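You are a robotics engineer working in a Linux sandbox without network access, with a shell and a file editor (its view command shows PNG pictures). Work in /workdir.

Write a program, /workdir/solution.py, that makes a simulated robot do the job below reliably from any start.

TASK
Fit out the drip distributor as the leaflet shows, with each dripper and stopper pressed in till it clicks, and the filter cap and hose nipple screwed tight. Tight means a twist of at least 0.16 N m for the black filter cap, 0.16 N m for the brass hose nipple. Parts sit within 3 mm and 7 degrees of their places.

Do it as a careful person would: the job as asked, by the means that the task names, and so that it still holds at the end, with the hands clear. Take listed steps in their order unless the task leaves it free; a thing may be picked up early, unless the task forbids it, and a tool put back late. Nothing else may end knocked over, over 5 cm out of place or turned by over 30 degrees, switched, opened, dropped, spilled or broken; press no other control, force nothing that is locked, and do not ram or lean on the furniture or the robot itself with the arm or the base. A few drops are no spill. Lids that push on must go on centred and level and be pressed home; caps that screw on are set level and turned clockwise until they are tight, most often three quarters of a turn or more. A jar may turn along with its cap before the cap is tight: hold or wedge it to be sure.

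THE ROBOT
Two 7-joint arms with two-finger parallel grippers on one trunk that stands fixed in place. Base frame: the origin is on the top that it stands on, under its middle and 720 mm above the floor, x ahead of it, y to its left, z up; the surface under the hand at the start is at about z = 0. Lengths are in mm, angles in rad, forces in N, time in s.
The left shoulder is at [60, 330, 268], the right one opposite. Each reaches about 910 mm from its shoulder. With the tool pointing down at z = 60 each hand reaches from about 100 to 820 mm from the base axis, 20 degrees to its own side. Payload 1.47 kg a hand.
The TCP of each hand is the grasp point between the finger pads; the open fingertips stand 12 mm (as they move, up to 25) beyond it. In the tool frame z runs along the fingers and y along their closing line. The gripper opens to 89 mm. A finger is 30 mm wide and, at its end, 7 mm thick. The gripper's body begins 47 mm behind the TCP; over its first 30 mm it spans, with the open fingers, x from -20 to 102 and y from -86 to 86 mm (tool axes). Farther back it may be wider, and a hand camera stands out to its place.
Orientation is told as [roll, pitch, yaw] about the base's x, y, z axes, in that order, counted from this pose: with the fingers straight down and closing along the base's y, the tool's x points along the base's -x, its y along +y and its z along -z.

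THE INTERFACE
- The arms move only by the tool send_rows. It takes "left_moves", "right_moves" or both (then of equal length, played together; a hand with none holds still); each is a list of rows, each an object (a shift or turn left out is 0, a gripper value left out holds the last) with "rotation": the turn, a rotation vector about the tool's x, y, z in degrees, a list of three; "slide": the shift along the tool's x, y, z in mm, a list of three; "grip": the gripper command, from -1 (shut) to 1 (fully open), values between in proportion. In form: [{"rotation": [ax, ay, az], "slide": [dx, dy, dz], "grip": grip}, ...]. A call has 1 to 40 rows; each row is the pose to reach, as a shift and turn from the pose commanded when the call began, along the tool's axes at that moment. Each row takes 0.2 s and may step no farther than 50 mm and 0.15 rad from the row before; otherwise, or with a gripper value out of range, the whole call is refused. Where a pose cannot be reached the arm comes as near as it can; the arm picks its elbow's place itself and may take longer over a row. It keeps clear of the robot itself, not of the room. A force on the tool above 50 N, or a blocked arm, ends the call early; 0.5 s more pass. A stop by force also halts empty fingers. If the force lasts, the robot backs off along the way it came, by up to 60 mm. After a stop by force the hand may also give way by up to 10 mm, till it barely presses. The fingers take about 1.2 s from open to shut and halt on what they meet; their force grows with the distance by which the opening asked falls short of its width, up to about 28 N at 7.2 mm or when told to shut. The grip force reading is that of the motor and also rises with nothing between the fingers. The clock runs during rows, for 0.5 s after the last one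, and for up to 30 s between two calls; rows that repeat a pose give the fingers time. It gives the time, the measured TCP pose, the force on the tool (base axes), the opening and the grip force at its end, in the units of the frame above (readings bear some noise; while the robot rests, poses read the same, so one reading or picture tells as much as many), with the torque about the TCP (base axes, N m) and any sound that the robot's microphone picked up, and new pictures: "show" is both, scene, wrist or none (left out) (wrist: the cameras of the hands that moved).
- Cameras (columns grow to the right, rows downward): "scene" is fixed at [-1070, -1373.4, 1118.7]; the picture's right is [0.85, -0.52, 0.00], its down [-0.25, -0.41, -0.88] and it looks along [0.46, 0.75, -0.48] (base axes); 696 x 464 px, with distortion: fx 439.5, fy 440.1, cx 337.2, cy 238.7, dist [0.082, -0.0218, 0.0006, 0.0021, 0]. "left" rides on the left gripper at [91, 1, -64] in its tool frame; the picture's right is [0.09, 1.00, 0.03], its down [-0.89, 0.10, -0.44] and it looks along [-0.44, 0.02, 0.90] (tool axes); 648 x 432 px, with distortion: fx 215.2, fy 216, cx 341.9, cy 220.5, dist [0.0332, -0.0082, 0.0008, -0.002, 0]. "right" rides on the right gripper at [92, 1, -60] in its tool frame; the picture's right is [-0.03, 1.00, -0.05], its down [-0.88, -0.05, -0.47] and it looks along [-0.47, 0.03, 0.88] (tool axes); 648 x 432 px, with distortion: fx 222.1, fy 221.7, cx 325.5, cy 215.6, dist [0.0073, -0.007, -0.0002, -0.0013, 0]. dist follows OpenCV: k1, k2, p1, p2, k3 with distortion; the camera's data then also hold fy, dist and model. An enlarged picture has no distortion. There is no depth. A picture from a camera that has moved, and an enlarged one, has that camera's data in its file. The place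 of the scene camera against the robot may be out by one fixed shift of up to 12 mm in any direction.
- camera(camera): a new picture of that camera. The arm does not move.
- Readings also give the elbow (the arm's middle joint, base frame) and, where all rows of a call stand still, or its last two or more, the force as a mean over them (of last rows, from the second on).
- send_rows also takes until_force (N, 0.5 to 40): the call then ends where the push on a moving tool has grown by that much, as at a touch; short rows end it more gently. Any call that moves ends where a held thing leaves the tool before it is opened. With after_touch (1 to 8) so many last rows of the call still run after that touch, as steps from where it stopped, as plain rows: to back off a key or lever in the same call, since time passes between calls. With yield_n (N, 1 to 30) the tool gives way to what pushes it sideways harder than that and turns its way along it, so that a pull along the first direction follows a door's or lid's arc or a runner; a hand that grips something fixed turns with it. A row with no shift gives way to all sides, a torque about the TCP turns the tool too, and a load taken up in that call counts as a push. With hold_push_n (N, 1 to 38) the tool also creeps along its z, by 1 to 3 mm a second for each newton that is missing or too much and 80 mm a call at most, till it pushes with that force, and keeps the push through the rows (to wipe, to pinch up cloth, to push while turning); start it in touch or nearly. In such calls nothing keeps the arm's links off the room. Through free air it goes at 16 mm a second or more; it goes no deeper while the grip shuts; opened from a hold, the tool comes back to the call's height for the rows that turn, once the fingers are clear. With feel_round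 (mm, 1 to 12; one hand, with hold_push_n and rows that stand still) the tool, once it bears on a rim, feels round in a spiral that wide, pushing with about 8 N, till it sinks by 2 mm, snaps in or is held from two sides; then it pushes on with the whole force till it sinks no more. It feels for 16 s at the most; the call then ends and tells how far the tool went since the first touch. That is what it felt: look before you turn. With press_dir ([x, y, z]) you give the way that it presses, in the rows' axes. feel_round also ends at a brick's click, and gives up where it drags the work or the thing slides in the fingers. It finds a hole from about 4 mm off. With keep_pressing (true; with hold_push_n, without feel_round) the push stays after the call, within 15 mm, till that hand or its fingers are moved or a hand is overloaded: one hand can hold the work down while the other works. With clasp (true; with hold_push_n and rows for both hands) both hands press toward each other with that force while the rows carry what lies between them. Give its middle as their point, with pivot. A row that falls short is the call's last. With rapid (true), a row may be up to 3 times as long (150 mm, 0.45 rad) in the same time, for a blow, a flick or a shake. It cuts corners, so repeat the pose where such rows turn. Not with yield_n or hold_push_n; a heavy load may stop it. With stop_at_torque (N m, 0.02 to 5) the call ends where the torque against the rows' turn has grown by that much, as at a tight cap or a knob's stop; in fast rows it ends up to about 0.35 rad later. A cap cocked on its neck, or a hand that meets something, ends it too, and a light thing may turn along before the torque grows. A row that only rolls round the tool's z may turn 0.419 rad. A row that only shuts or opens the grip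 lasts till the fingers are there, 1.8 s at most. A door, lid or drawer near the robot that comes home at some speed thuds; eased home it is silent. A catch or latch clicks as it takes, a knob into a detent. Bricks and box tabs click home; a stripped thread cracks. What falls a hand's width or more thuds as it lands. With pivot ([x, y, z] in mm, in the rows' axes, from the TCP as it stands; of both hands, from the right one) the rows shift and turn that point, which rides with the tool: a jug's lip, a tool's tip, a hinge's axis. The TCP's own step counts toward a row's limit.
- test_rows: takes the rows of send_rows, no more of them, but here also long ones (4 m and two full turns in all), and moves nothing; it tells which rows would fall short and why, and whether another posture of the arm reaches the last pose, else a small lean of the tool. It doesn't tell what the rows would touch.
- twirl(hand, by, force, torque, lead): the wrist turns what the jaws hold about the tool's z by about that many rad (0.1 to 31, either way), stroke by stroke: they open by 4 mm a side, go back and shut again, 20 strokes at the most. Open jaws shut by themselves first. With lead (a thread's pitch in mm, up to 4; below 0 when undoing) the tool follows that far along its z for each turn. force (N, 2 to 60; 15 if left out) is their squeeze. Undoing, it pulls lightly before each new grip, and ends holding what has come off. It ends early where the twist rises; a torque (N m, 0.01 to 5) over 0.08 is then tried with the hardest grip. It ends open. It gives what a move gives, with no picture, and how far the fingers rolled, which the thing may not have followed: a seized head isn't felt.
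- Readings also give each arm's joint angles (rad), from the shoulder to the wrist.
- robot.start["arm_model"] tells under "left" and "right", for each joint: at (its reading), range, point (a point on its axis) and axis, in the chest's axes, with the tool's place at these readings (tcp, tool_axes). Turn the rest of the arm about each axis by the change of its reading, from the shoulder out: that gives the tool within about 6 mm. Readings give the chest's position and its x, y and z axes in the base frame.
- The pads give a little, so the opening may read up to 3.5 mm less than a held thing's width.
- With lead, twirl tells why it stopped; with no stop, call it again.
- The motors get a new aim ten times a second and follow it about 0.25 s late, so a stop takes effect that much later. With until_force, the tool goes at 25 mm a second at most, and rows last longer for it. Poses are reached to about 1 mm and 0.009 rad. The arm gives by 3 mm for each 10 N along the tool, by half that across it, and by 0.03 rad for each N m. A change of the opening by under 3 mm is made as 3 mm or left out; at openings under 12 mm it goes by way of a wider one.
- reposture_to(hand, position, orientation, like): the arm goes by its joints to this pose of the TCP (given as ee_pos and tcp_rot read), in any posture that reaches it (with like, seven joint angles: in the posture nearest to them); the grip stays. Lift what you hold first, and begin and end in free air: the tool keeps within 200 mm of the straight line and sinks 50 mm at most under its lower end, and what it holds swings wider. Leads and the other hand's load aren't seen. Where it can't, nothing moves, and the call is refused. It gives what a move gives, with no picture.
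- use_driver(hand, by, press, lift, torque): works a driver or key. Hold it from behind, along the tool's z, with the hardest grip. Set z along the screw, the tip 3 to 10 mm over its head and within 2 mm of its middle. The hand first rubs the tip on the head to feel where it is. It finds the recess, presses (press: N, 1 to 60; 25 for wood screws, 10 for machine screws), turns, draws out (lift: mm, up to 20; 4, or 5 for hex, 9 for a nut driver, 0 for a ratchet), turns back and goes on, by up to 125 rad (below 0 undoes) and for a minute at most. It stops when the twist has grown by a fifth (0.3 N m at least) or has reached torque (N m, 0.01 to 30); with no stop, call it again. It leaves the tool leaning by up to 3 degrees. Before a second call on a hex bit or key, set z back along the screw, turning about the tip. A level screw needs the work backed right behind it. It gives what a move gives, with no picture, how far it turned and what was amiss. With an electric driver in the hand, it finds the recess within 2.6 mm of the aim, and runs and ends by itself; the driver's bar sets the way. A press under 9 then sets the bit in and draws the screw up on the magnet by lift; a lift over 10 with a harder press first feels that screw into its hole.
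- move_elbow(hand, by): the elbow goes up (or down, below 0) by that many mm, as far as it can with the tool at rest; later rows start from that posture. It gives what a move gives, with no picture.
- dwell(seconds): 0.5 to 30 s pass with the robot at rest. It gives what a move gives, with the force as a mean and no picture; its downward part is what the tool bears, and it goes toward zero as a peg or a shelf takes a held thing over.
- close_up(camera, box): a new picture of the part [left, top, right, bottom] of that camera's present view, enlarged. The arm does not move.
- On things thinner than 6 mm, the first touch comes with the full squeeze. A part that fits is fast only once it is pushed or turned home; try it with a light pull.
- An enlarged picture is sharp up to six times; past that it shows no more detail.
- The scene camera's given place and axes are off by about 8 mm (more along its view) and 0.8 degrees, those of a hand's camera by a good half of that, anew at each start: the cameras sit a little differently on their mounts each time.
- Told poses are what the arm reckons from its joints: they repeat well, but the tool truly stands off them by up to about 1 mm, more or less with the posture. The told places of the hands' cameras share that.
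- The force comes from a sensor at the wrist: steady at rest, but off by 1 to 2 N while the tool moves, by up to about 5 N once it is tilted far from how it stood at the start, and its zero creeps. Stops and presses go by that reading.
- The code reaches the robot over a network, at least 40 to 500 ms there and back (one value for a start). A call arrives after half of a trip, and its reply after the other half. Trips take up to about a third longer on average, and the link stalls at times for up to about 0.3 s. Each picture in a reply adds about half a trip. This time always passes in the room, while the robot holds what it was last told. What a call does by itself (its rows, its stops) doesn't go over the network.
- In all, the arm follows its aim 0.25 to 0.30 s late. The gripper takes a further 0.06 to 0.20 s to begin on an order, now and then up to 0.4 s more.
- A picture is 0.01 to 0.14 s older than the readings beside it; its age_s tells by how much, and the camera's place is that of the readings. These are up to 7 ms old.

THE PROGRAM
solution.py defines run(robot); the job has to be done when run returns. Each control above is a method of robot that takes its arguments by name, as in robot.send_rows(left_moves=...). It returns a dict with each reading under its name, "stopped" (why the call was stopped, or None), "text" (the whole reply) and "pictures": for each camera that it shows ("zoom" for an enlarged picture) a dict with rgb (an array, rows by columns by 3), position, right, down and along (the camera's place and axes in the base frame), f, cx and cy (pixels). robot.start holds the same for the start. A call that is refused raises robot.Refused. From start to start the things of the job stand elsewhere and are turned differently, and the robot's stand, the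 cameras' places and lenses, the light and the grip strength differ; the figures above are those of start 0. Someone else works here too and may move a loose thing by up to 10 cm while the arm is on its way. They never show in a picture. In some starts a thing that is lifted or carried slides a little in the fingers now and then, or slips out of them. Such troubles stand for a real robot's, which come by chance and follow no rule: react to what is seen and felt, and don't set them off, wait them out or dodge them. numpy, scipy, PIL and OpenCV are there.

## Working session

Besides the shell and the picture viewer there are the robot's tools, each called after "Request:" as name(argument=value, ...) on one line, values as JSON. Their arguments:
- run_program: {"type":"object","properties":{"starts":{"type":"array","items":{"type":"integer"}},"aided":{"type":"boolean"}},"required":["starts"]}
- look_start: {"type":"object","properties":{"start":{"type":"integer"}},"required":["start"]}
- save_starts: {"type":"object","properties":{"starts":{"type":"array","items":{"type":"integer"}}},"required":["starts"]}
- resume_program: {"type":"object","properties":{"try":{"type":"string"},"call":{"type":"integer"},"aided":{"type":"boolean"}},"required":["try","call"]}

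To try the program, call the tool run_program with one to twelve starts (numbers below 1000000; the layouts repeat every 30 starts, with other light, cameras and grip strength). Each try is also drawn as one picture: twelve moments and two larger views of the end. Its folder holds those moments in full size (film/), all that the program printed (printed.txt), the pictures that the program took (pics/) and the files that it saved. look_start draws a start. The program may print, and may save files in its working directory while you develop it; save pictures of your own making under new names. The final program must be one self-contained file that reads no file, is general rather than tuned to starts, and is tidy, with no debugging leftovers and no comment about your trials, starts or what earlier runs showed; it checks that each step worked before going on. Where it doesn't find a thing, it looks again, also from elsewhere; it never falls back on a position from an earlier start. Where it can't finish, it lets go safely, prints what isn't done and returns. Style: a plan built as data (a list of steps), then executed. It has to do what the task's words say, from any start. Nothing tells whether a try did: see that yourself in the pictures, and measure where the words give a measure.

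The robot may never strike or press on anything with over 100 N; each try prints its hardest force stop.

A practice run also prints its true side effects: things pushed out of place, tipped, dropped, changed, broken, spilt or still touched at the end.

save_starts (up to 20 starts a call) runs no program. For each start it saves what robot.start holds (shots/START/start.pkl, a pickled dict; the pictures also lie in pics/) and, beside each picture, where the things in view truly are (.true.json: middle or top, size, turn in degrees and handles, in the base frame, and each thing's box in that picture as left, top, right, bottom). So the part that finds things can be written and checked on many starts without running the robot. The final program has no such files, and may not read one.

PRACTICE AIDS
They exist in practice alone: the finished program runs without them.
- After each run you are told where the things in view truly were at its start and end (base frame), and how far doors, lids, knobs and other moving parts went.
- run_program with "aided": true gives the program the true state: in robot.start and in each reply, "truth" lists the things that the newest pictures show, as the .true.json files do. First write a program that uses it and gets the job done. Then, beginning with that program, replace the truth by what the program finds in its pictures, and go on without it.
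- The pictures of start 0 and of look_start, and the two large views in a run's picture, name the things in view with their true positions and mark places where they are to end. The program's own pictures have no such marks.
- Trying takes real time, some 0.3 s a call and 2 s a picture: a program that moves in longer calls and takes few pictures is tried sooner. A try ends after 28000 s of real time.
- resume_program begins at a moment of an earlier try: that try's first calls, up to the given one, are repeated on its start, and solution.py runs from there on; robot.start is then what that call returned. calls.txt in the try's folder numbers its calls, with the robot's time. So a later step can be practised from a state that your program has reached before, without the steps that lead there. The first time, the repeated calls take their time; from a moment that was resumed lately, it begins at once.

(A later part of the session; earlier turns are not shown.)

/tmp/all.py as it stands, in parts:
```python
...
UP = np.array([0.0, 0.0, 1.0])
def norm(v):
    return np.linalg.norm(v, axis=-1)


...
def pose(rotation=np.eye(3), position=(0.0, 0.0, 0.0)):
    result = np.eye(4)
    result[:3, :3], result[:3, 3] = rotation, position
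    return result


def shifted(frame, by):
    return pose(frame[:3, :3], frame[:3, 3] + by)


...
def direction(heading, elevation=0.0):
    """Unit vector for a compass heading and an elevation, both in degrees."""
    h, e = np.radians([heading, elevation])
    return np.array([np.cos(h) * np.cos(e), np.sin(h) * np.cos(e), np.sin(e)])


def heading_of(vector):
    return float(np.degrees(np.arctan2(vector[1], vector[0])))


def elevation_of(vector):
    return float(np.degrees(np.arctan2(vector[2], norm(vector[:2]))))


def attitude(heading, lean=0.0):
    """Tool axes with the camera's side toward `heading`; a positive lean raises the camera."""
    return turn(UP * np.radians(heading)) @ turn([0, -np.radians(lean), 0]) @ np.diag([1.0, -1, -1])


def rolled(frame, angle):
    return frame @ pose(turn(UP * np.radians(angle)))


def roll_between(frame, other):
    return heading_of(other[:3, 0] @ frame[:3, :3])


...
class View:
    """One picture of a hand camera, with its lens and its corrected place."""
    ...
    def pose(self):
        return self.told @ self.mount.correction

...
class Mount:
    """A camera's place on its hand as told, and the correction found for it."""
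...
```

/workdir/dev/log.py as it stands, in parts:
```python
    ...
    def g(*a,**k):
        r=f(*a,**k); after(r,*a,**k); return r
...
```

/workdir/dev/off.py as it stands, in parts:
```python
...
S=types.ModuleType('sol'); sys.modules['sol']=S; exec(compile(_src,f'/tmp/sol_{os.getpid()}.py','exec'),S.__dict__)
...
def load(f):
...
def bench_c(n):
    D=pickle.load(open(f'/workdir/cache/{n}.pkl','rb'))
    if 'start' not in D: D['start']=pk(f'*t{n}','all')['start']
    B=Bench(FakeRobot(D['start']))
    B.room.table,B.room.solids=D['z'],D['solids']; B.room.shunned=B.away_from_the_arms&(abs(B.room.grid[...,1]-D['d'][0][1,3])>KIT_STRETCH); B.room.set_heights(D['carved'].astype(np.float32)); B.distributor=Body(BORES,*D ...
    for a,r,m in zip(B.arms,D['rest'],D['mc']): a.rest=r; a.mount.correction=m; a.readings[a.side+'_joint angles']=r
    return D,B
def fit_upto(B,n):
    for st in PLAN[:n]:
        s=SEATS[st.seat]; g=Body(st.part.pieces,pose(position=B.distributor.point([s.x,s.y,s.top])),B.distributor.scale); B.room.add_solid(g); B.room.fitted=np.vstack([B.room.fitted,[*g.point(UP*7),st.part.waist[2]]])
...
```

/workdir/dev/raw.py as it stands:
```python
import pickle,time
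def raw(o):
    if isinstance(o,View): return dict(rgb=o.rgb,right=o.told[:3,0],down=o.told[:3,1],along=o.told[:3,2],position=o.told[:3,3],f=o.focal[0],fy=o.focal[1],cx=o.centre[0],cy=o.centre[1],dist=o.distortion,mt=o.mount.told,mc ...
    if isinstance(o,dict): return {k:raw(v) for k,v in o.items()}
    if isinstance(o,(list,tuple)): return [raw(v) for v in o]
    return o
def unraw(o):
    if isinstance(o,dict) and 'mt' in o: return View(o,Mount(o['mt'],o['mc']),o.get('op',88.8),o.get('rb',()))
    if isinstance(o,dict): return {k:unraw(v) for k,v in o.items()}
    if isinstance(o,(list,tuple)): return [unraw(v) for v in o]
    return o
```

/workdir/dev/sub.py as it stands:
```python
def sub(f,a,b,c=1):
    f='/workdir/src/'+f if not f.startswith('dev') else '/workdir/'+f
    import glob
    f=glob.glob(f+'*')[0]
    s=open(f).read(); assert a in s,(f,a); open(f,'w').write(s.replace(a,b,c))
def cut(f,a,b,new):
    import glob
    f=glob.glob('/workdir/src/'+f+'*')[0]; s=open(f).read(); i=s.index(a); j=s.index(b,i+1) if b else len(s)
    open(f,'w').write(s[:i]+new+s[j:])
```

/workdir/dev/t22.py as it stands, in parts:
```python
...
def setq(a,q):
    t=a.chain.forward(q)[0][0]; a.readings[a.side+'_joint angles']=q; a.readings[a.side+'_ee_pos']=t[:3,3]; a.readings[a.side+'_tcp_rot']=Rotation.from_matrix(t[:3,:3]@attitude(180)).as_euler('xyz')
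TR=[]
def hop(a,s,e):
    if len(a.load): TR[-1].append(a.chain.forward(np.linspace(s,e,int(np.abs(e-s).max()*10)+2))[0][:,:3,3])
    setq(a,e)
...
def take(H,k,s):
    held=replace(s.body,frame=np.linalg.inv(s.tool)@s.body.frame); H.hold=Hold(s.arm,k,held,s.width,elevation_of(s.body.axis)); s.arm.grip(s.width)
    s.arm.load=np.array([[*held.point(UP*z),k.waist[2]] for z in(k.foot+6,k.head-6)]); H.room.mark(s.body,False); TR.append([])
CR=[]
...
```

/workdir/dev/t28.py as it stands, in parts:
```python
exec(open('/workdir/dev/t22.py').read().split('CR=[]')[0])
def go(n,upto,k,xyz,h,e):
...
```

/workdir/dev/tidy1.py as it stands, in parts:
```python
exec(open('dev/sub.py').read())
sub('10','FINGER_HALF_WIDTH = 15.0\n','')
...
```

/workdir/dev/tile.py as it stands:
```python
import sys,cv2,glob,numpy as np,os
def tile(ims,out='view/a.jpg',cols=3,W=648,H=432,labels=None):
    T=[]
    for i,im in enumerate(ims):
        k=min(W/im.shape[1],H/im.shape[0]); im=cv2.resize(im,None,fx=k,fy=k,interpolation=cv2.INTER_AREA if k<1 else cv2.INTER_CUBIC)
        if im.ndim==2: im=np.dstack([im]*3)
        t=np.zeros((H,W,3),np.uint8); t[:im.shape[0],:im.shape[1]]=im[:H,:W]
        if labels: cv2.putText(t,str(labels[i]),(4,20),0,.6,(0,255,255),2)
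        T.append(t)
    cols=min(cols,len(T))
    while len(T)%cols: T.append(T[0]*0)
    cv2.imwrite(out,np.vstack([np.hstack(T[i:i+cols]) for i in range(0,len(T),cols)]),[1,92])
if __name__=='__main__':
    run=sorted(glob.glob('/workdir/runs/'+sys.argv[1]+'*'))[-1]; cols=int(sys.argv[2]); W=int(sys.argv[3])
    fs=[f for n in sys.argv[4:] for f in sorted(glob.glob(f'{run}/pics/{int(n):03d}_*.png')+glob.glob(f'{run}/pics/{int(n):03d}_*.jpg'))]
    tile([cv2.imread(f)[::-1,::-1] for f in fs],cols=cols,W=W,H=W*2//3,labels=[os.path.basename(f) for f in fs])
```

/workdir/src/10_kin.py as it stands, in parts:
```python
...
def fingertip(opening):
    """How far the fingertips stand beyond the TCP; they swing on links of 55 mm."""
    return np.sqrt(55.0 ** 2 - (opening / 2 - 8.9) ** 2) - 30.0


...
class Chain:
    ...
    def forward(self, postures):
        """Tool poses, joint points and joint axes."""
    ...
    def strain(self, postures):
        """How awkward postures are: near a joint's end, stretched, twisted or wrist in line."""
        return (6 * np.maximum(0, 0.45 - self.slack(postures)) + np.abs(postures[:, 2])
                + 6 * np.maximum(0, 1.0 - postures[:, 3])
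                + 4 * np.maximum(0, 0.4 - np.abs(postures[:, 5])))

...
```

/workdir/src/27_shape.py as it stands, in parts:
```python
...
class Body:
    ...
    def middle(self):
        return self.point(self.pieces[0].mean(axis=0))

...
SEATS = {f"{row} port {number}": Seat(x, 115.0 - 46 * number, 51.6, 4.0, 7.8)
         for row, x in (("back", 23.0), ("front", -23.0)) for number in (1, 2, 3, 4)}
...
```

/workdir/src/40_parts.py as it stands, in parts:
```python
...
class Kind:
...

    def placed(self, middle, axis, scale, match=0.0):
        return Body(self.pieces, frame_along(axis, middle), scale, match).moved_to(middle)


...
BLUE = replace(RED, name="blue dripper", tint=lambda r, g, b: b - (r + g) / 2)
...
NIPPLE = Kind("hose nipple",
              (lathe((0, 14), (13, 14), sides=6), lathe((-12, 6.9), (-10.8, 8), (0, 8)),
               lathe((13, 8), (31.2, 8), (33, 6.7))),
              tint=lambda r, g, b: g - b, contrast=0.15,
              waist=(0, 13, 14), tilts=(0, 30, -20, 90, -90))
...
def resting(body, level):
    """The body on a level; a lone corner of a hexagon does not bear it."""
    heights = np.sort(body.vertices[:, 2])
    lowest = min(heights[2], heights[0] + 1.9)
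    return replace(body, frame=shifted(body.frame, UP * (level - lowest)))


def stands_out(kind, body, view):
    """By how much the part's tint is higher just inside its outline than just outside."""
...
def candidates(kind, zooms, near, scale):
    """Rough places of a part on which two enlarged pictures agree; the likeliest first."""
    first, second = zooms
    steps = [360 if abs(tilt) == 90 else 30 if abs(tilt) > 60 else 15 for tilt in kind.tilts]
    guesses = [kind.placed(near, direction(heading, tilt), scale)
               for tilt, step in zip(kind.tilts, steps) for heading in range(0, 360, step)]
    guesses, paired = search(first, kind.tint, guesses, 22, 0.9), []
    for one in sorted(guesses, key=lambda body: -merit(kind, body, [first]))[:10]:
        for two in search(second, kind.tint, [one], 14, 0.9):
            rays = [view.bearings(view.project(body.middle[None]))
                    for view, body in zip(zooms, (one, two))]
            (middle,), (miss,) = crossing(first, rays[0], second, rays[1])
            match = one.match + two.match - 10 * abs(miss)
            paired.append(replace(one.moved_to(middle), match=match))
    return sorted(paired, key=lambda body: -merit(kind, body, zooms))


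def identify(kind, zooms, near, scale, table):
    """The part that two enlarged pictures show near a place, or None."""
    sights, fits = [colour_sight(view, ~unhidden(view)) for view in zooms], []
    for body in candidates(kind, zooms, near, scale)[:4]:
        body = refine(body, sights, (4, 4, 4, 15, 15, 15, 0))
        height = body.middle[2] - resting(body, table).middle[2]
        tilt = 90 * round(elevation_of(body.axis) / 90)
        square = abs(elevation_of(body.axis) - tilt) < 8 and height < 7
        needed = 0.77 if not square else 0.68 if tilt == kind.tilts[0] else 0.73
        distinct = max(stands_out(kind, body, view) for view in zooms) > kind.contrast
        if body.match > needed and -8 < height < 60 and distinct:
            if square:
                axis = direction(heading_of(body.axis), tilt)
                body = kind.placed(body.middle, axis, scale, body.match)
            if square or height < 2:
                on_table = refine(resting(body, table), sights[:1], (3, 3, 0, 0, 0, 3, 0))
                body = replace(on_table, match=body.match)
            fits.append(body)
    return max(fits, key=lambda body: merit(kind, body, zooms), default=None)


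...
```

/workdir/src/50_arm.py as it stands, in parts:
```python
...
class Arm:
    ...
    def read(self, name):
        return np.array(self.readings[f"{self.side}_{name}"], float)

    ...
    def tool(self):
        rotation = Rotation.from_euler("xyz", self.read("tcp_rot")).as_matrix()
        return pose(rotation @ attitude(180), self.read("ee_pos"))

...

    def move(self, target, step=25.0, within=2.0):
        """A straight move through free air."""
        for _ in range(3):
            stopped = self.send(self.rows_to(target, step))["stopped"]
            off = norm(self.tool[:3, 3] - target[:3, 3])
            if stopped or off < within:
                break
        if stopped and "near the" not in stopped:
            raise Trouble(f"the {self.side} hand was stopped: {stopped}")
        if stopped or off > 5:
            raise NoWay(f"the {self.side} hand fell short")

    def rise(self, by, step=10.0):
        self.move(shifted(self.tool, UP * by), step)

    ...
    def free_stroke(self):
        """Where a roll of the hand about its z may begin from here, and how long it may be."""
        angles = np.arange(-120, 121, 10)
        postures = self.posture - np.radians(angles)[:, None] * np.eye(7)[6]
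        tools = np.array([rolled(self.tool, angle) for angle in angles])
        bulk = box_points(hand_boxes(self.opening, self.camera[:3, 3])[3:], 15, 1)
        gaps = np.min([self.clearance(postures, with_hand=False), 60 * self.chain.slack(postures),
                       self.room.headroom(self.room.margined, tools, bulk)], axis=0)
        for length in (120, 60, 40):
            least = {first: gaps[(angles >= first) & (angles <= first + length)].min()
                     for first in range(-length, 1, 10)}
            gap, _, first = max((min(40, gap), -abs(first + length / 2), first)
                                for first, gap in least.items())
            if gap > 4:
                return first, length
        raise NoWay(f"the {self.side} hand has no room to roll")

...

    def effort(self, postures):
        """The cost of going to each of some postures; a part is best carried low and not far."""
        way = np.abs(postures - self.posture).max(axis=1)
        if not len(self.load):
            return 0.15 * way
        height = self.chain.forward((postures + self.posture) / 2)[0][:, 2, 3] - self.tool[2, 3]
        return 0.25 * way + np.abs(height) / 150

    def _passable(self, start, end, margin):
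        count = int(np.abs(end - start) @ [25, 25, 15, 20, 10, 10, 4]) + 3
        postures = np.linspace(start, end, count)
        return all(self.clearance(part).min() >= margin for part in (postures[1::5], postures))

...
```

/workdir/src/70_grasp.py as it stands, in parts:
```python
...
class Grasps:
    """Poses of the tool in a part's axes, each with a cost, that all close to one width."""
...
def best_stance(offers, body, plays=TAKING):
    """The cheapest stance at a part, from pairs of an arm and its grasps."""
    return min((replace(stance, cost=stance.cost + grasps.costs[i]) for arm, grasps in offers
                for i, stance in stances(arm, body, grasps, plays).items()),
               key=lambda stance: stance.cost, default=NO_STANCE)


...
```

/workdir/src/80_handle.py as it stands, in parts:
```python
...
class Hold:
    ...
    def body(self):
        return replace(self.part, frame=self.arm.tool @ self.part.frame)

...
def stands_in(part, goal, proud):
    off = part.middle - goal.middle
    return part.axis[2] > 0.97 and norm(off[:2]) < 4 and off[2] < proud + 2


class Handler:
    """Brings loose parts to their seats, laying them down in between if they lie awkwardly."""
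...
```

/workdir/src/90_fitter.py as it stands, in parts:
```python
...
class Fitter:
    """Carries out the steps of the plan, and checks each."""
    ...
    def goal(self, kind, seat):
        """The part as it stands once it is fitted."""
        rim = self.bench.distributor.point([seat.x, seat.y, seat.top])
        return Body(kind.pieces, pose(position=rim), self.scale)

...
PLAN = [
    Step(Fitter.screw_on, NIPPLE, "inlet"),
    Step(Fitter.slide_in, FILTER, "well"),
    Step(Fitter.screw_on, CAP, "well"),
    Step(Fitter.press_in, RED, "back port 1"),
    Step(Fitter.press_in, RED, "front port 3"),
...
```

```bash
cd /workdir && python - <<'E'
exec(open('dev/sub.py').read())
cut('50','    def effort(self','    def _passable','''    def effort(self, postures):
        """The cost of going to each of some postures; a part is best carried low and not far."""
        cost = 0.15 * np.abs(postures - self.posture).max(axis=1)
        if len(self.load):
            track = np.array([self.chain.forward(between)[0][:, :3, 3]
                              for between in np.linspace(self.posture, postures, 9)])
            cost += norm(np.diff(track, axis=0)).sum(axis=0) / 250 + np.ptp(track[..., 2], 0) / 150
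        return cost

''')
sub('dev/t22.py',"    if len(a.load): TR[-1]","    if len(a.load): HP.append((len(TR)-1,s,e)); TR[-1]")
sub('dev/t22.py',"TR=[]","TR=[]; HP=[]; NM=[]")
sub('dev/t22.py',"TR.append([])","TR.append([]); NM.append((k.name,s.arm.side,s.direct))")
open('dev/t22.py','a').write('''
np.set_printoptions(precision=1)
for i,t in enumerate(TR):
    if t and norm(np.diff(np.vstack(t),axis=0)).sum()>900:
        h=[x for x in HP if x[0]==i]; v=np.vstack(t); print(NM[i],len(h),h[0][1],h[-1][2],v[0].round(),v[-1].round(),v.max(0).round())
''')
E
A="049_start153 049_start154 049_start156 049_start159"; B="049_start160 049_start161 049_start163 044_start104"; time (python dev/t22.py $A > /tmp/a.txt & python dev/t22.py $B > /tmp/b.txt; wait); cat /tmp/a.txt /tmp/b.txt | tr -s ' '
```

```text
71 maxz [112.71 138.52 313.97 484.01 855.98] len 524.0 time 26.802816901408452 z>260 7.112676056338028 x>520 3.507042253521127 x<0 0.07042253521126761 [ 0.13 0.24 79.36] 0.046511627906976744
x>470 4.549295774647887 z>200 8.95774647887324 lens [ 187.29 260.51 837.52 1285.54 1858.92]
('hose nipple', 'left', True) 3 [ 0.4 0.5 -0.2 2.6 1.9 -0.8 -0.1] [-1.1 -0.1 0.1 2.5 0. 1.4 0. ] [332. 517. 81.] [183. 519. 117.] [584. 594. 421.]
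('red dripper', 'left', True) 3 [-0.6 0.6 -0. 2.3 -2.3 -1.1 0.2] [-0.1 -0.3 0.1 2.7 -0.3 1.3 -0.4] [344. 312. 80.] [253. 405. 120.] [637. 406. 522.]
('green dripper', 'left', True) 2 [-0.6 0.6 -0. 2.3 -2.3 -1.1 0.2] [ 0. -0.2 0.1 2.7 -0.2 1.3 -0.3] [344. 313. 80.] [257. 361. 120.] [585. 361. 697.]
('white stopper', 'left', True) 2 [ 0.7 0.7 0. 2.1 2.5 -1.2 -0.3] [-0.3 -0.2 0. 2.6 0.2 1.4 0.2] [344. 287. 79.] [261. 337. 120.] [522. 337. 763.]
('hose nipple', 'left', True) 3 [ 0.5 0.4 0. 2.4 2.2 -0.9 -0.3] [-1. 0.1 0.1 2.4 0.1 1.4 0.1] [359. 370. 81.] [232. 481. 109.] [655. 497. 431.]
('red dripper', 'left', True) 3 [-0.4 0.7 -0.1 2.2 -2.2 -1.2 0.1] [ 0.1 -0.3 0. 2.6 -0.2 1.2 -0.3] [368. 278. 78.] [286. 359. 116.] [611. 416. 856.]
('red dripper', 'left', True) 2 [ 0.5 0.5 -0. 2.3 -2.2 -1. 0.4] [ 0.9 -0.1 0.1 2.6 -0.4 1.4 -0.4] [179. 38. 79.] [266. 212. 116.] [426. 212. 319.]
('blue dripper', 'left', False) 4 [ 0.9 -0.4 0.8 2.8 -2.7 -0.6 2.6] [ 0.3 -0. -0.1 2.5 -0. 0.6 1. ] [ 9. 182. 74.] [440. 264. 76.] [589. 294. 484.]
('green dripper', 'left', True) 3 [-0.2 0.7 0.1 2.2 -2. -1.1 0.3] [ 0.2 -0.3 0.1 2.7 -0.2 1.2 -0.3] [392. 128. 78.] [282. 310. 116.] [622. 326. 349.]
('white stopper', 'left', True) 3 [ 0.9 0.6 0. 2.4 1.8 -1. -0.2] [-0. -0.2 0.1 2.6 0. 1.4 0. ] [431. 243. 76.] [245. 324. 117.] [609. 324. 427.]
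('hose nipple', 'left', True) 2 [ 0.8 0.8 0. 1.9 -1.3 -0.6 0.6] [ 1.4 0.1 0.1 2.3 -1. 0.8 -1.1] [ 356. -241. 87.] [ 183. -139. 120.] [586. -72. 478.]
('red dripper', 'right', True) 4 [ 0.6 0.6 -0. 2.2 2.4 -1.1 -0.3] [-0.1 -0.3 0. 2.7 0.1 1.4 0.1] [ 368. -335. 83.] [ 240. -327. 121.] [ 683. -118. 663.]
('green dripper', 'right', True) 3 [ 0.4 0.7 -0. 2.1 2.1 -1.2 -0.3] [-0. -0.3 0. 2.7 0.3 1.3 0.4] [ 416. -406. 84.] [ 277. -284. 122.] [ 650. -216. 366.]
('white stopper', 'right', True) 3 [ 0.4 0.8 -0. 2.1 2.1 -1.2 -0.3] [ 0.1 -0.4 0.1 2.7 0.1 1.3 0.1] [ 416. -408. 82.] [ 236. -278. 124.] [ 645. -152. 375.]
('white stopper', 'right', True) 2 [ 0.7 0.7 0. 2. 2.5 -1.2 -0.3] [ 0.1 -0.1 0.1 2.5 -0.1 1.4 -0.1] [ 368. -276. 82.] [ 284. -313. 121.] [ 613. -257. 741.]
('red dripper', 'right', True) 3 [-1. 0.3 0.1 2.7 2.4 -0.9 -0.1] [-2. 1.2 1.6 2.5 2.6 -1.2 -1.6] [ -6. -483. 81.] [ 209. -347. 117.] [ 261. -347. 308.]
('red dripper', 'left', True) 3 [ 1.1 0.7 -0. 1.8 2.1 0.5 -2.4] [1.1 0.9 0.2 1.2 0.4 0.9 1.7] [ 344. -298. 81.] [ 259. -359. 119.] [559. -91. 731.]
('white stopper', 'right', True) 3 [ 0.5 0.6 -0.2 2.3 2.2 -1. -0.4] [ 0.1 -0.3 0.1 2.7 0.1 1.4 0.1] [ 392. -444. 79.] [ 226. -284. 118.] [ 633. -164. 362.]
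72 maxz [ 114.47 129.62 193.34 438.89 1009.15] len 465.0 time 27.63888888888889 z>260 6.083333333333333 x>520 2.263888888888889 x<0 0.6805555555555556 [ 0.12 0.22 96.3 ] 0.0
x>470 3.0416666666666665 z>200 7.319444444444445 lens [ 119.1 240.19 438.14 1279.94 3055.39]
('red dripper', 'left', True) 3 [-0.5 0.7 0. 2.1 -2.3 -1.1 0.4] [ 0.1 -0.2 -0. 2.6 -0.6 1.2 -0.6] [404. 299. 75.] [331. 411. 118.] [674. 461. 440.]
('white stopper', 'left', True) 3 [ 0.7 0.7 -0. 2.2 -2.6 -1.2 0.2] [-0.1 0.1 0. 2.3 -0. 1.4 -0. ] [138. 108. 77.] [331. 335. 119.] [611. 753. 581.]
('red dripper', 'left', True) 3 [ 0.1 0.5 -0.2 2.5 -1.7 -1. 0.1] [ 0.3 -0.3 0.1 2.7 -0.5 1.2 -0.6] [356. 110. 77.] [306. 328. 115.] [602. 333. 425.]
('green dripper', 'left', True) 4 [ 2.2 0.5 0.1 2.5 2.3 -1. -0.1] [ 0.1 0.4 -0.1 2.1 2.7 -1.1 2.7] [ 93. 108. 79.] [321. 421. 115.] [430. 421. 791.]
('white stopper', 'left', True) 5 [ 2.3 0.5 -0.1 2.7 2.3 -0.9 -0. ] [ 0.1 0.5 -0.1 2. 2.9 -1.2 2.8] [152. 132. 75.] [322. 382. 115.] [ 409. 552. 1009.]
('hose nipple', 'left', True) 3 [ 0.5 0.7 -0. 2.1 -1.4 -0.8 0.5] [ 1.1 0.6 -0.1 1.5 0.2 1.6 0.2] [404. -94. 76.] [256. -84. 112.] [659. -84. 451.]
('blue dripper', 'right', False) 3 [-0.9 0.6 1. 2. 2.4 -0.9 0.6] [ 0.3 -0.1 -0.1 2.6 -0. 0.6 1.7] [ 444. -398. 74.] [ 416. -273. 76.] [ 709. -168. 481.]
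('green dripper', 'right', False) 3 [ 0.1 0.3 -0.2 2.4 2. -0.4 -1.2] [ 0.1 -0. -0.1 2.6 0.8 0.8 -2.3] [ 443. -502. 79.] [ 416. -278. 80.] [ 637. -265. 488.]
('white stopper', 'right', False) 3 [-1.8 0.3 1.9 2.6 2.7 -0.6 -1.4] [ 0.3 -0.1 -0.1 2.6 -0. 0.6 -0.2] [ 274. -352. 75.] [ 414. -283. 77.] [ 661. -209. 737.]
('white stopper', 'right', True) 3 [-0.2 0.6 -0. 2.3 -2. -1. 0.3] [ 0.5 0.1 -0.1 2.3 -0.1 1.4 -0.1] [ 404. -180. 76.] [ 333. -232. 115.] [ 703. -148. 422.]
('white stopper', 'right', False) 3 [-0.4 -0.2 -0. 2.8 2.7 -0.6 2. ] [ 0.1 -0.1 -0.1 2.6 -0. 0.9 -0. ] [ 162. -477. 84.] [ 364. -319. 84.] [ 569. -257. 424.]
('white stopper', 'right', True) 2 [ 0.7 0.7 -0. 2.1 2.4 -1.2 -0.3] [ 0.4 -0.1 -0.1 2.4 0. 1.4 0. ] [ 368. -299. 82.] [ 287. -255. 124.] [551. -22. 374.]
real	7m16.013s
user	14m3.066s
sys	0m1.262s
```

```bash
cd /workdir && python - <<'E'
exec(open('dev/sub.py').read())
sub('10','''"""How awkward postures are: near a joint's end, stretched, twisted or wrist in line."""''','''"""How awkward postures are: near a joint's end, twisted, stretched or wrist bent back."""''')
sub('10',"+ 4 * np.maximum(0, 0.4 - np.abs(postures[:, 5])))","+ 4 * np.clip(0.4 - postures[:, 5], 0, 0.6))")
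E
grep -h -m3 -E 'over|barred' runs/042_start75/log.txt runs/0*_start45/log.txt; cat > dev/t31.py <<'E'
exec(open('/workdir/dev/t22.py').read().split('CR=[]')[0])
np.set_printoptions(precision=1)
for n in sys.argv[1:]:
    D,B=bench_c(int(n)); H=Handler(B); sc=H.scale
    for a in B.arms: setq(a,a.rest)
    for i in (0,2):
        k=PLAN[i].part; fit_upto(B,i//2); g=Fitter.goal(types.SimpleNamespace(bench=B,scale=sc),k,SEATS[PLAN[i].seat]); w=2*k.waist[2]*sc
        G=Grasps(w,np.array([pose(attitude(0),UP*max(k.waist[1]-16,3)*sc)@pose(position=(0,0,-fingertip(w)))]),np.zeros(1))
        print(n,k.name[:4],g.middle.round(),end=' ')
        for a in B.arms:
            s=best_stance([(a,G)],g,((12,0.),)); print(a.side[0],round(s.cost,1),s.posture if s.cost>2.5 else '',end=' ')
        print()
E
python dev/t31.py 45 75 34 53 | tr -s ' '
A="049_start153 049_start154 049_start156 049_start159"; B="049_start160 049_start161 049_start163 044_start104"; time (python dev/t22.py $A > /tmp/a.txt & python dev/t22.py $B > /tmp/b.txt; wait); cat /tmp/a.txt /tmp/b.txt | tr -s ' '
```

```text
152   hover [ 1.4  0.2 -0.1] [0.  0.  0.8] m0.77 s0.53 #2
202   hover [ 1.1 -0.3 -0.1] [ 0.   0.  -0.3] m0.83 s0.51 #5
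247   over right -45 0
158   hover [ 1.9 -2.   0.1] [ 0.   0.  -0.1] m0.95 s0.60 #2
219   hover [-0.9  0.4  0.1] [ 0.   0.  -0.3] m0.97 s0.56 #6
263   hover [-1.   0.3  0. ] [ 0.   0.  -0.2] m0.98 s0.56 #9
45 hose [ 223. -216. 51.] l inf None r 4.8 [-0.7 -0.6 1. 2.7 -2.5 -0.9 -2.6] 
45 filt [ 271. -248. 66.] l 2.0 r 2.4 
75 hose [ 223. -216. 52.] l inf None r 4.8 [-0.7 -0.6 1. 2.7 -2.5 -1. -2.6] 
75 filt [ 271. -248. 67.] l 2.0 r 2.4 
34 hose [221. 465. 45.] l 3.6 [-1.5 -1.2 0.9 3. 0.8 1.3 2.8] r inf None 
34 filt [265. 431. 60.] l 2.3 r inf None 
53 hose [ 189. -250. 50.] l inf None r 4.6 [ 1.5 -0.6 -0.6 2.8 2.7 -0.9 -2.7] 
53 filt [ 233. -282. 64.] l inf None r 4.4 [-0.7 -0.5 0.7 2.7 -2.7 -0.9 2.3] 
75 maxz [113.37 129.92 168.44 225.2 731.02] len 301.0 time 24.973333333333333 z>260 1.3466666666666667 x>520 0.14666666666666667 x<0 0.04 [ 0.17 0.14 72.41] 0.045454545454545456
x>470 0.4266666666666667 z>200 2.013333333333333 lens [ 171.32 237.13 295.82 532.07 1649.63]
('blue dripper', 'left', False) 3 [ 0.9 -0.4 0.8 2.8 -2.7 -0.6 2.6] [ 0. -0.3 -0.1 2.8 -0. 0.6 1.5] [ 9. 182. 74.] [368. 348. 76.] [557. 352. 581.]
('hose nipple', 'left', True) 2 [ 0.9 0.5 0.1 1.9 1.9 0.4 -2.3] [ 1.4 0.1 0.1 2.3 -1. 0.8 -1.1] [ 356. -241. 87.] [ 183. -139. 120.] [492. -75. 614.]
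('blue dripper', 'right', True) 3 [-2.3 0.6 -0.2 2.6 -2.6 -1.1 -0.1] [-0.1 -0.4 0. 2.7 -0.1 1.3 -0.1] [ 98. -452. 84.] [ 241. -365. 122.] [ 279. -365. 242.]
('red dripper', 'left', True) 3 [ 1.1 0.7 -0. 1.8 2.1 0.5 -2.4] [1.1 0.9 0.2 1.2 0.4 0.9 1.7] [ 344. -298. 81.] [ 259. -359. 119.] [559. -91. 731.]
73 maxz [112.6 126.85 182.05 252.97 860.89] len 331.0 time 24.041095890410958 z>260 1.8493150684931507 x>520 0.3150684931506849 x<0 0.2465753424657534 [ 0.16 0.06 99.41] 0.0
x>470 0.6301369863013698 z>200 2.6986301369863015 lens [ 149.17 233.15 325.17 635.52 2252.68]
('red dripper', 'right', True) 2 [ 1.5 0.4 -0.1 1.9 -0. 1.2 -0.1] [ 1.1 1. -0.1 1.1 1.4 1.2 -2.1] [128. 91. 77.] [275. 380. 112.] [474. 380. 411.]
('green dripper', 'right', False) 4 [ 1.3 0.3 0.1 2.3 1.5 0.6 -2.3] [ 1.2 0.9 -0.2 1.4 1.4 0.5 -1.6] [ 79. 183. 77.] [404. 352. 78.] [557. 353. 475.]
('white stopper', 'left', True) 5 [ 2.3 0.5 -0.1 2.7 2.3 -0.9 -0. ] [-0. -0. 0.1 2.4 -0.3 1.3 -0.3] [152. 132. 75.] [322. 382. 115.] [433. 382. 861.]
('blue dripper', 'left', True) 2 [ 0.9 0.9 -0. 1.3 0.9 1.1 -2. ] [ 1.5 0.2 0. 2.2 -1.2 0.8 -1. ] [ 378. -278. 84.] [ 204. -161. 123.] [550. 244. 850.]
('white stopper', 'right', False) 3 [-0.4 -0.2 -0. 2.8 2.7 -0.6 2. ] [-0. -0.1 -0.1 2.7 -0. 0.6 -0.2] [ 162. -477. 84.] [ 406. -379. 82.] [ 548. -332. 357.]
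real	7m26.465s
user	14m21.121s
sys	0m1.101s
```

```bash
cd /workdir && python - <<'E'
exec(open('/workdir/dev/off.py').read())
D,B=bench_c(45)
for a in B.arms:
    q=a.rest.copy(); T=a.chain.forward(q)[0][0]; q[6]+=.5; print(a.side,roll_between(T,a.chain.forward(q)[0][0]), roll_between(T,rolled(T,20)))
E
grep -h -B12 -A8 'fell short' runs/049_start154/log.txt | cut -c1-130 | head -40
```

```text
left -28.647784948283736 20.000123707133298
right 28.64793454461644 20.00005148899505
311   twirl [220.5 462.8  66.4] -135 16 27.3 [-5.4 -1.2  1.9] 0.03 
321   twirl [220.3 462.4  65.5] -136 16 27.3 [-5.5 -0.3  1.7] 0.01 
331   twirl [220.5 462.9  65.3] -136 16 27.3 [-5.5  2.1  1.2] 0.02 
341   twirl [220.3 462.7  66. ] -135 16 27.3 [-3.4  1.5 -0.2] 0.01 
350   twirl [220.3 462.5  65.9] -136 16 27.3 [-4.   0.8  0.1] 0.01 
359   twirl [221.1 463.   65.9] -80 16 27.3 [-0.9  0.2  0. ] -0.11 stopped in row 10 (left hand): the torque grew by the amount as
360   twirl [221.2 462.9  65.9] -81 7 27.3 [-0.6  0.4  0.1] -0.2 stopped in row 3 (left hand): the torque grew by the amount asked
366 TROUBLE reposture_to was refused: it found no way there; nothing moved
366 TROUBLE reposture_to was refused: it found no way there; nothing moved
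368 TROUBLE reposture_to was refused: it found no way there; nothing moved
370 TROUBLE reposture_to was refused: it found no way there; nothing moved
370 TROUBLE reposture_to was refused: it found no way there; nothing moved
373 TROUBLE the left hand fell short
376 TROUBLE reposture_to was refused: it found no way there; nothing moved
379   over left -150 0
383   touch 3 [0.6 0.4 7.5]
383   height 0.46
385 STEP mesh filter at the well
399 identify mesh filter [452.  588.   21.4] [452.8 587.4  17.4] h3 e90 m0.97 #6
399  choose left 2.68 direct phi30 skew0 play16
407   hover [-0.   0.1  0. ] [ 0.  0. -0.] m0.90 s0.39 #7
```

```bash
cd /workdir && python - <<'E'
exec(open('dev/sub.py').read())
sub('50','''        angles = np.arange(-120, 121, 10)
        postures = self.posture - np.radians(angles)[:, None] * np.eye(7)[6]
''','''        angles, sense = np.arange(-120, 121, 10), self.chain.axes[6] @ self.chain.tool[:3, 2]
        postures = self.posture + sense * np.radians(angles)[:, None] * np.eye(7)[6]
''')
sub('50','''    def move(self, target, step=25.0, within=2.0):
        """A straight move through free air."""''','''    def move(self, target, step=25.0, within=2.0, at_worst=5.0):
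        """A straight move through free air, made up for if it ends too far from its target."""''')
sub('50','if stopped or off > 5:','if stopped or off > at_worst:')
sub('50','''    def rise(self, by, step=10.0):
        self.move(shifted(self.tool, UP * by), step)''','''    def rise(self, by):
        self.move(shifted(self.tool, UP * by), 10, at_worst=5 + by / 4)''')
sub('80','off[2] < proud + 2','off[2] < 1.4 * proud')
sub('40','''    def placed(self''','''    def headings(self, tilt):
        """The headings to look for at a tilt; upright, only the nipple's hexagon shows one."""
        if abs(tilt) == 90:
            return range(0, 60, 12 if self is NIPPLE else 60)
        return range(0, 360, 30 if abs(tilt) > 60 else 15)

    def placed(self''')
sub('40','''    steps = [360 if abs(tilt) == 90 else 30 if abs(tilt) > 60 else 15 for tilt in kind.tilts]
''','')
sub('40','for tilt, step in zip(kind.tilts, steps) for heading in range(0, 360, step)]','for tilt in kind.tilts for heading in kind.headings(tilt)]')
sub('40','axis = direction(heading_of(body.axis), tilt)','axis = direction(heading_of(body.frame[:3, 0]) - 90, tilt)')
E
grep -n '\.rise(' src/*.py | grep ',' ; cat > dev/t32.py <<'E'
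exec(open('/workdir/dev/off.py').read())
import json
D,B=bench_c(45)
def V(run,n):
    f=glob.glob(f'/workdir/runs/{run}/pics/{n}_*.png')[0]; j=json.load(open(f[:-3]+'json')); j['rgb']=cv2.imread(f)[:,:,::-1]; return View(j,Mount(B.arms[1].mount.told))
for run,k,ns,near,sc,tb in (('050_start195',NIPPLE,(231,235),[223,-216,53],B.distributor.scale,-4),('050_start194',BLUE,(700,704),[221,-166,7],1.,-3)):
    F=[]; rf=S.refine
    def r(*a,**kw): b=rf(*a,**kw); F.append(b); return b
    Z=[V(run,n) for n in ns]; S.refine=r; res=S.identify(k,Z,np.array(near,float),sc,tb); S.refine=rf
    print(res and res.middle)
    for b in F: print('  ',b.middle,round(heading_of(b.axis)),round(elevation_of(b.axis)),round(b.match,2),[round(stands_out(k,b,v),2) for v in Z], b.middle[2]-resting(b,tb).middle[2])
E
python dev/t32.py
```

```text
src/80_handle.py:241:                    arm.rise(min(HOVER, self.room.table + 125 - arm.tool[2, 3]))
[ 221.2  -215.47   70.73]
   [ 221.79 -215.75   71.08] -33 85 0.78 [0.61, 0.53] 55.554262792654235
   [ 220.77 -215.9    72.48] 173 -88 0.71 [0.61, 0.61] 49.03724287463889
   [ 221.25 -215.44   71.37] -23 84 0.77 [0.6, 0.63] 55.781005314105094
   [ 221.2  -215.47   70.73] -27 84 0.79 [0.61, 0.63] 55.139770766916016
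None
   [ 221.3  -165.84   41.36] -96 -85 0.63 [0.54, 0.67] 28.232299746173453
   [ 221.21 -166.25   41.36] 61 -71 0.48 [0.54, 0.68] 28.63373553376773
   [ 220.1  -165.62   40.6 ] 155 -74 0.57 [0.55, 0.68] 27.711686964816376
   [ 220.83 -165.56   41.1 ] 38 -69 0.39 [0.54, 0.58] 28.481812323314237
```

```bash
cd /workdir && ls src dev && wc -l src/*.py && awk 'length>100' src/*.py
```

```text
dev:
cache.py
dg.sh
drop.py
hand.py
ins.py
keys.py
kin0.py
leaf.py
lg.sh
log.py
missed.py
mk.sh
mkcache.py
mont.py
off.py
ortho.py
pp.py
raw.py
res.py
sh.py
slips.py
src_049
sub.py
t1.py
t10.py
t11.py
t12.py
t13.py
t14.py
t15.py
t16.py
t17.py
t18.py
t19.py
t2.py
t20.py
t21.py
t22.py
t23.py
t24.py
t25.py
t26.py
t27.py
t28.py
t29.py
t3.py
t30.py
t31.py
t32.py
t4.py
t5.py
t6.py
t7.py
t8.py
t9.py
tidy1.py
tile.py
tpush.py
truth.py
v1.py
v2.py
x.py
x1.py
x2.py
x3.py
x4.py
x5.py
x6.py
x7.py
x8.py
x9.py
xlib.py

src:
00_head.py
10_kin.py
20_cam.py
25_fit.py
27_shape.py
30_map.py
35_room.py
40_parts.py
50_arm.py
60_survey.py
65_find.py
70_grasp.py
80_handle.py
90_fitter.py
    98 src/00_head.py
   171 src/10_kin.py
    80 src/20_cam.py
   174 src/25_fit.py
   231 src/27_shape.py
   108 src/30_map.py
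    87 src/35_room.py
   208 src/40_parts.py
   351 src/50_arm.py
   144 src/60_survey.py
    63 src/65_find.py
   199 src/70_grasp.py
   274 src/80_handle.py
   224 src/90_fitter.py
  2412 total
```

```bash
cd /workdir && cat src/90_fitter.py
```

```text
# ---------------------------------------------------------------- the steps

TIGHTENING = 0.3   # N m to screw with
TIGHT = 0.2        # N m that must at least have been felt; the task asks for 0.16
HOME_WITHIN = 2.7  # mm that a part may feel too high
THREAD_LEADS = {NIPPLE.name: 1.8, CAP.name: 3.2}


class Fitter:
    """Carries out the steps of the plan, and checks each."""

    def __init__(self, bench):
        self.bench, self.handler = bench, Handler(bench)
        self.scale = bench.distributor.scale

    def goal(self, kind, seat):
        """The part as it stands once it is fitted."""
        rim = self.bench.distributor.point([seat.x, seat.y, seat.top])
        return Body(kind.pieces, pose(position=rim), self.scale)

    def release(self):
        """Ease off, open the fingers a little and lift them clear."""
        if self.handler.hold:
            arm = self.handler.hold.arm.settled()
            self.handler.let_go(arm.opening + 8)
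            arm.rise(HOVER)

    def over(self, goal, width, tips_at, leans):
        """Bring an empty hand over a seated part; gives it and the pose with its tips that high."""
        tips, to_tcp = UP * tips_at * self.scale, pose(position=(0, 0, -fingertip(width)))
        tools = [pose(attitude(0, lean), tips) @ to_tcp for lean in leans]
        grasps = Grasps(width, np.array(tools), np.abs(leans) / 4)
        offers = [(arm, grasps) for arm in self.bench.arms]
        stance = self.handler.approach(best_stance, offers, goal, ((12 if width else 0, 0.0),))
        if stance is None:
            raise Trouble("neither hand gets over the seat")
        stance.arm.move(shifted(stance.tool, UP * 36))
        return stance.arm, stance.tool

    def touch(self, kind, goal):
        """Touch a seated part's top with shut fingers; gives the arm and the excess height."""
        arm, tool = self.over(goal, 0, kind.head, (0, -12, 12, -24, 24))
        if not arm.feel(shifted(tool, UP * 8), 3):
            arm.feel(shifted(tool, -UP * 7), 3, 1.5)
        proud = arm.tool[2, 3] - tool[2, 3]
        if proud < -4:
            raise Trouble(f"the {kind.name} is not in its seat")
        return arm, proud

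    def excess_height(self, kind, goal):
        arm, proud = self.touch(kind, goal)
        arm.rise(HOVER)
        return proud

    def is_seen(self, kind, goal, arm=None):
        """Whether a picture shows the part in its seat; one by the arm that is there may do."""
        def shown(view):
            seen = sighted(kind, view, goal, (1, 1, 1, 1, 1, 1, 0), 3)
            return seen is not None and stands_out(kind, seen, view) > kind.contrast / 2

        if arm and shown(arm.close_up(goal.middle, 70)):
            return True
        return any(map(shown, self.bench.inspect(goal.middle, 80)[0]))

    def press_in(self, kind, seat, goal):
        """Press a part into its port till it clicks: in the grip, else with the fingertips."""
        self.handler.bring(kind, seat, goal, proud=5.5)
        arm = self.handler.hold and self.handler.hold.arm
        if arm:
            arm.push_for_click((10, 17, 24, 24))
        self.release()
        if not self.is_seen(kind, goal, arm):
            raise Trouble(f"the {kind.name} is not in its port")
        for _ in range(3):
            if not self.bench.clicked:
                arm, _ = self.touch(kind, goal)
                arm.push_for_click((15, 22, 28, 33, 38, 38))
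                arm.rise(HOVER)
        if not self.bench.clicked:
            raise Failure(f"the {kind.name} stands in its port but did not click")

    def straddle(self, kind, goal, tips_at):
        """Lower open fingers, straight from above, to both sides of a seated part."""
        arm, tool = self.over(goal, 2 * kind.waist[2] * self.scale, tips_at, (0,))
        if arm.feel(tool, 5):
            arm.rise(1)
        return arm

    def slide_in(self, kind, seat, goal):
        """Put a part into its well, and feel that it has gone right down."""
        self.handler.bring(kind, seat, goal, proud=-kind.foot * self.scale - 3.5)
        if self.handler.hold:
            self.handler.hold.arm.wriggle_down(8, goal.middle)
            if self.handler.hold.body.middle[2] - goal.middle[2] > 18:
                raise Trouble(f"the {kind.name} sticks in its well")
            self.release()
        for _ in range(4):
            proud = self.excess_height(kind, goal)
            if proud < HOME_WITHIN:
                return
            arm = self.straddle(kind, goal, 4 + proud)
            arm.grip(0)
            arm.wriggle_down(10, goal.middle)
            arm.grip(arm.opening + 8)
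            arm.rise(HOVER)
        raise Failure(f"the {kind.name} does not go down in its well")

    def set_on_thread(self, arm):
        """Lift a part that has slipped past the start of its thread, and set it down level."""
        start, opening = arm.tool, arm.opening
        arm.grip(0)
        arm.feel(shifted(start, UP * 14 * self.scale), 8, 2)
        arm.feel(start, 4, 1)
        arm.push_down(6, 2, feel_round=3)
        arm.grip(opening)
        arm.move(start)

    def turns_tight(self, arm, kind):
        """Turn the straddled part clockwise, stroke by stroke; tells whether it came tight."""
        first, length = arm.free_stroke()
        start, width = rolled(arm.tool, first), 2 * kind.waist[2] * self.scale
        pitch = THREAD_LEADS[kind.name] * self.scale / 360
        for _ in range(1800 // length):
            arm.roll(roll_between(arm.tool, start), 23)
            arm.move(start)
            arm.grip(0)
            if arm.opening < 0.7 * width:
                return False
            tight = "torque" in arm.roll(length, 8, length * pitch, stop_at_torque=TIGHTENING)
            twist = abs(arm.read("torque")[2])
            if tight and twist < TIGHT:  # the twist has eased off; feel it once more, slowly
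                tight = "torque" in arm.roll(20, 3, stop_at_torque=TIGHTENING - twist)
            arm.grip(width + 9)
            if tight or roll_between(start, arm.tool) < 35:
                return tight
        return False

    def tighten(self, kind, goal):
        """Turn a seated part until it is both tight and right down."""
        down = False
        for _ in range(8):
            arm, tight = self.straddle(kind, goal, max(kind.waist[1] - 16, 3)), False
            self.bench.room.missed.append(arm.tool)
            with suppress(Trouble):
                if down:
                    self.set_on_thread(arm)
                tight = self.turns_tight(arm, kind)
            arm.grip(2 * kind.waist[2] * self.scale + 12)
            arm.rise(HOVER)
            down = self.excess_height(kind, goal) < HOME_WITHIN
            if down and tight:
                return
        raise Failure(f"the {kind.name} could not be screwed down tight")

    def screw_on(self, kind, seat, goal):
        """Set a part level on its thread and screw it tight."""
        self.handler.bring(kind, seat, goal, proud=(3.5 * THREAD_LEADS[kind.name] + 3) * self.scale)
        self.release()
        self.tighten(kind, goal)

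    def carry_out(self, step):
        """Do one step, again after a mishap; later moves keep clear of its part."""
        seat = SEATS[step.seat]
        goal = self.goal(step.part, seat)
        self.bench.listen()
        try:
            for tries_left in (2, 1, 0):
                try:
                    return step.action(self, step.part, seat, goal)
                except Trouble:
                    self.handler.regain()
                    self.handler.finder.expect(step.part, goal.middle)
                    if not tries_left:
                        raise
        finally:
            room = self.bench.room
            room.fitted = np.vstack([room.fitted, [*goal.point(UP * 7), step.part.waist[2]]])
            room.add_solid(goal)


@dataclass(frozen=True)
class Step:
    action: object
    part: Kind
    seat: str

    def __str__(self):
        return f"{self.part.name} at the {self.seat}"


# The leaflet's steps in its order; the ports are counted from the filter's end.
PLAN = [
    Step(Fitter.screw_on, NIPPLE, "inlet"),
    Step(Fitter.slide_in, FILTER, "well"),
    Step(Fitter.screw_on, CAP, "well"),
    Step(Fitter.press_in, RED, "back port 1"),
    Step(Fitter.press_in, RED, "front port 3"),
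    Step(Fitter.press_in, RED, "back port 4"),
    Step(Fitter.press_in, BLUE, "front port 1"),
    Step(Fitter.press_in, BLUE, "front port 4"),
    Step(Fitter.press_in, GREEN, "back port 2"),
    Step(Fitter.press_in, WHITE, "front port 2"),
    Step(Fitter.press_in, WHITE, "back port 3"),
]


def run(robot):
    bench, fitter, undone = Bench(robot), None, list(PLAN)
    try:
        bench.survey()
        fitter = Fitter(bench)
        for step in PLAN:
            fitter.carry_out(step)
            undone.pop(0)
    except (Trouble, Failure) as reason:
        print(f"Stopped: {reason}. Not done: {', '.join(map(str, undone))}.")
        if fitter:
            with suppress(Trouble):
                fitter.handler.put_aside()
    else:
        print("The drip distributor is fitted out.")
    for arm in bench.arms:
        with suppress(Trouble):
            arm.travel(arm.rest)
```

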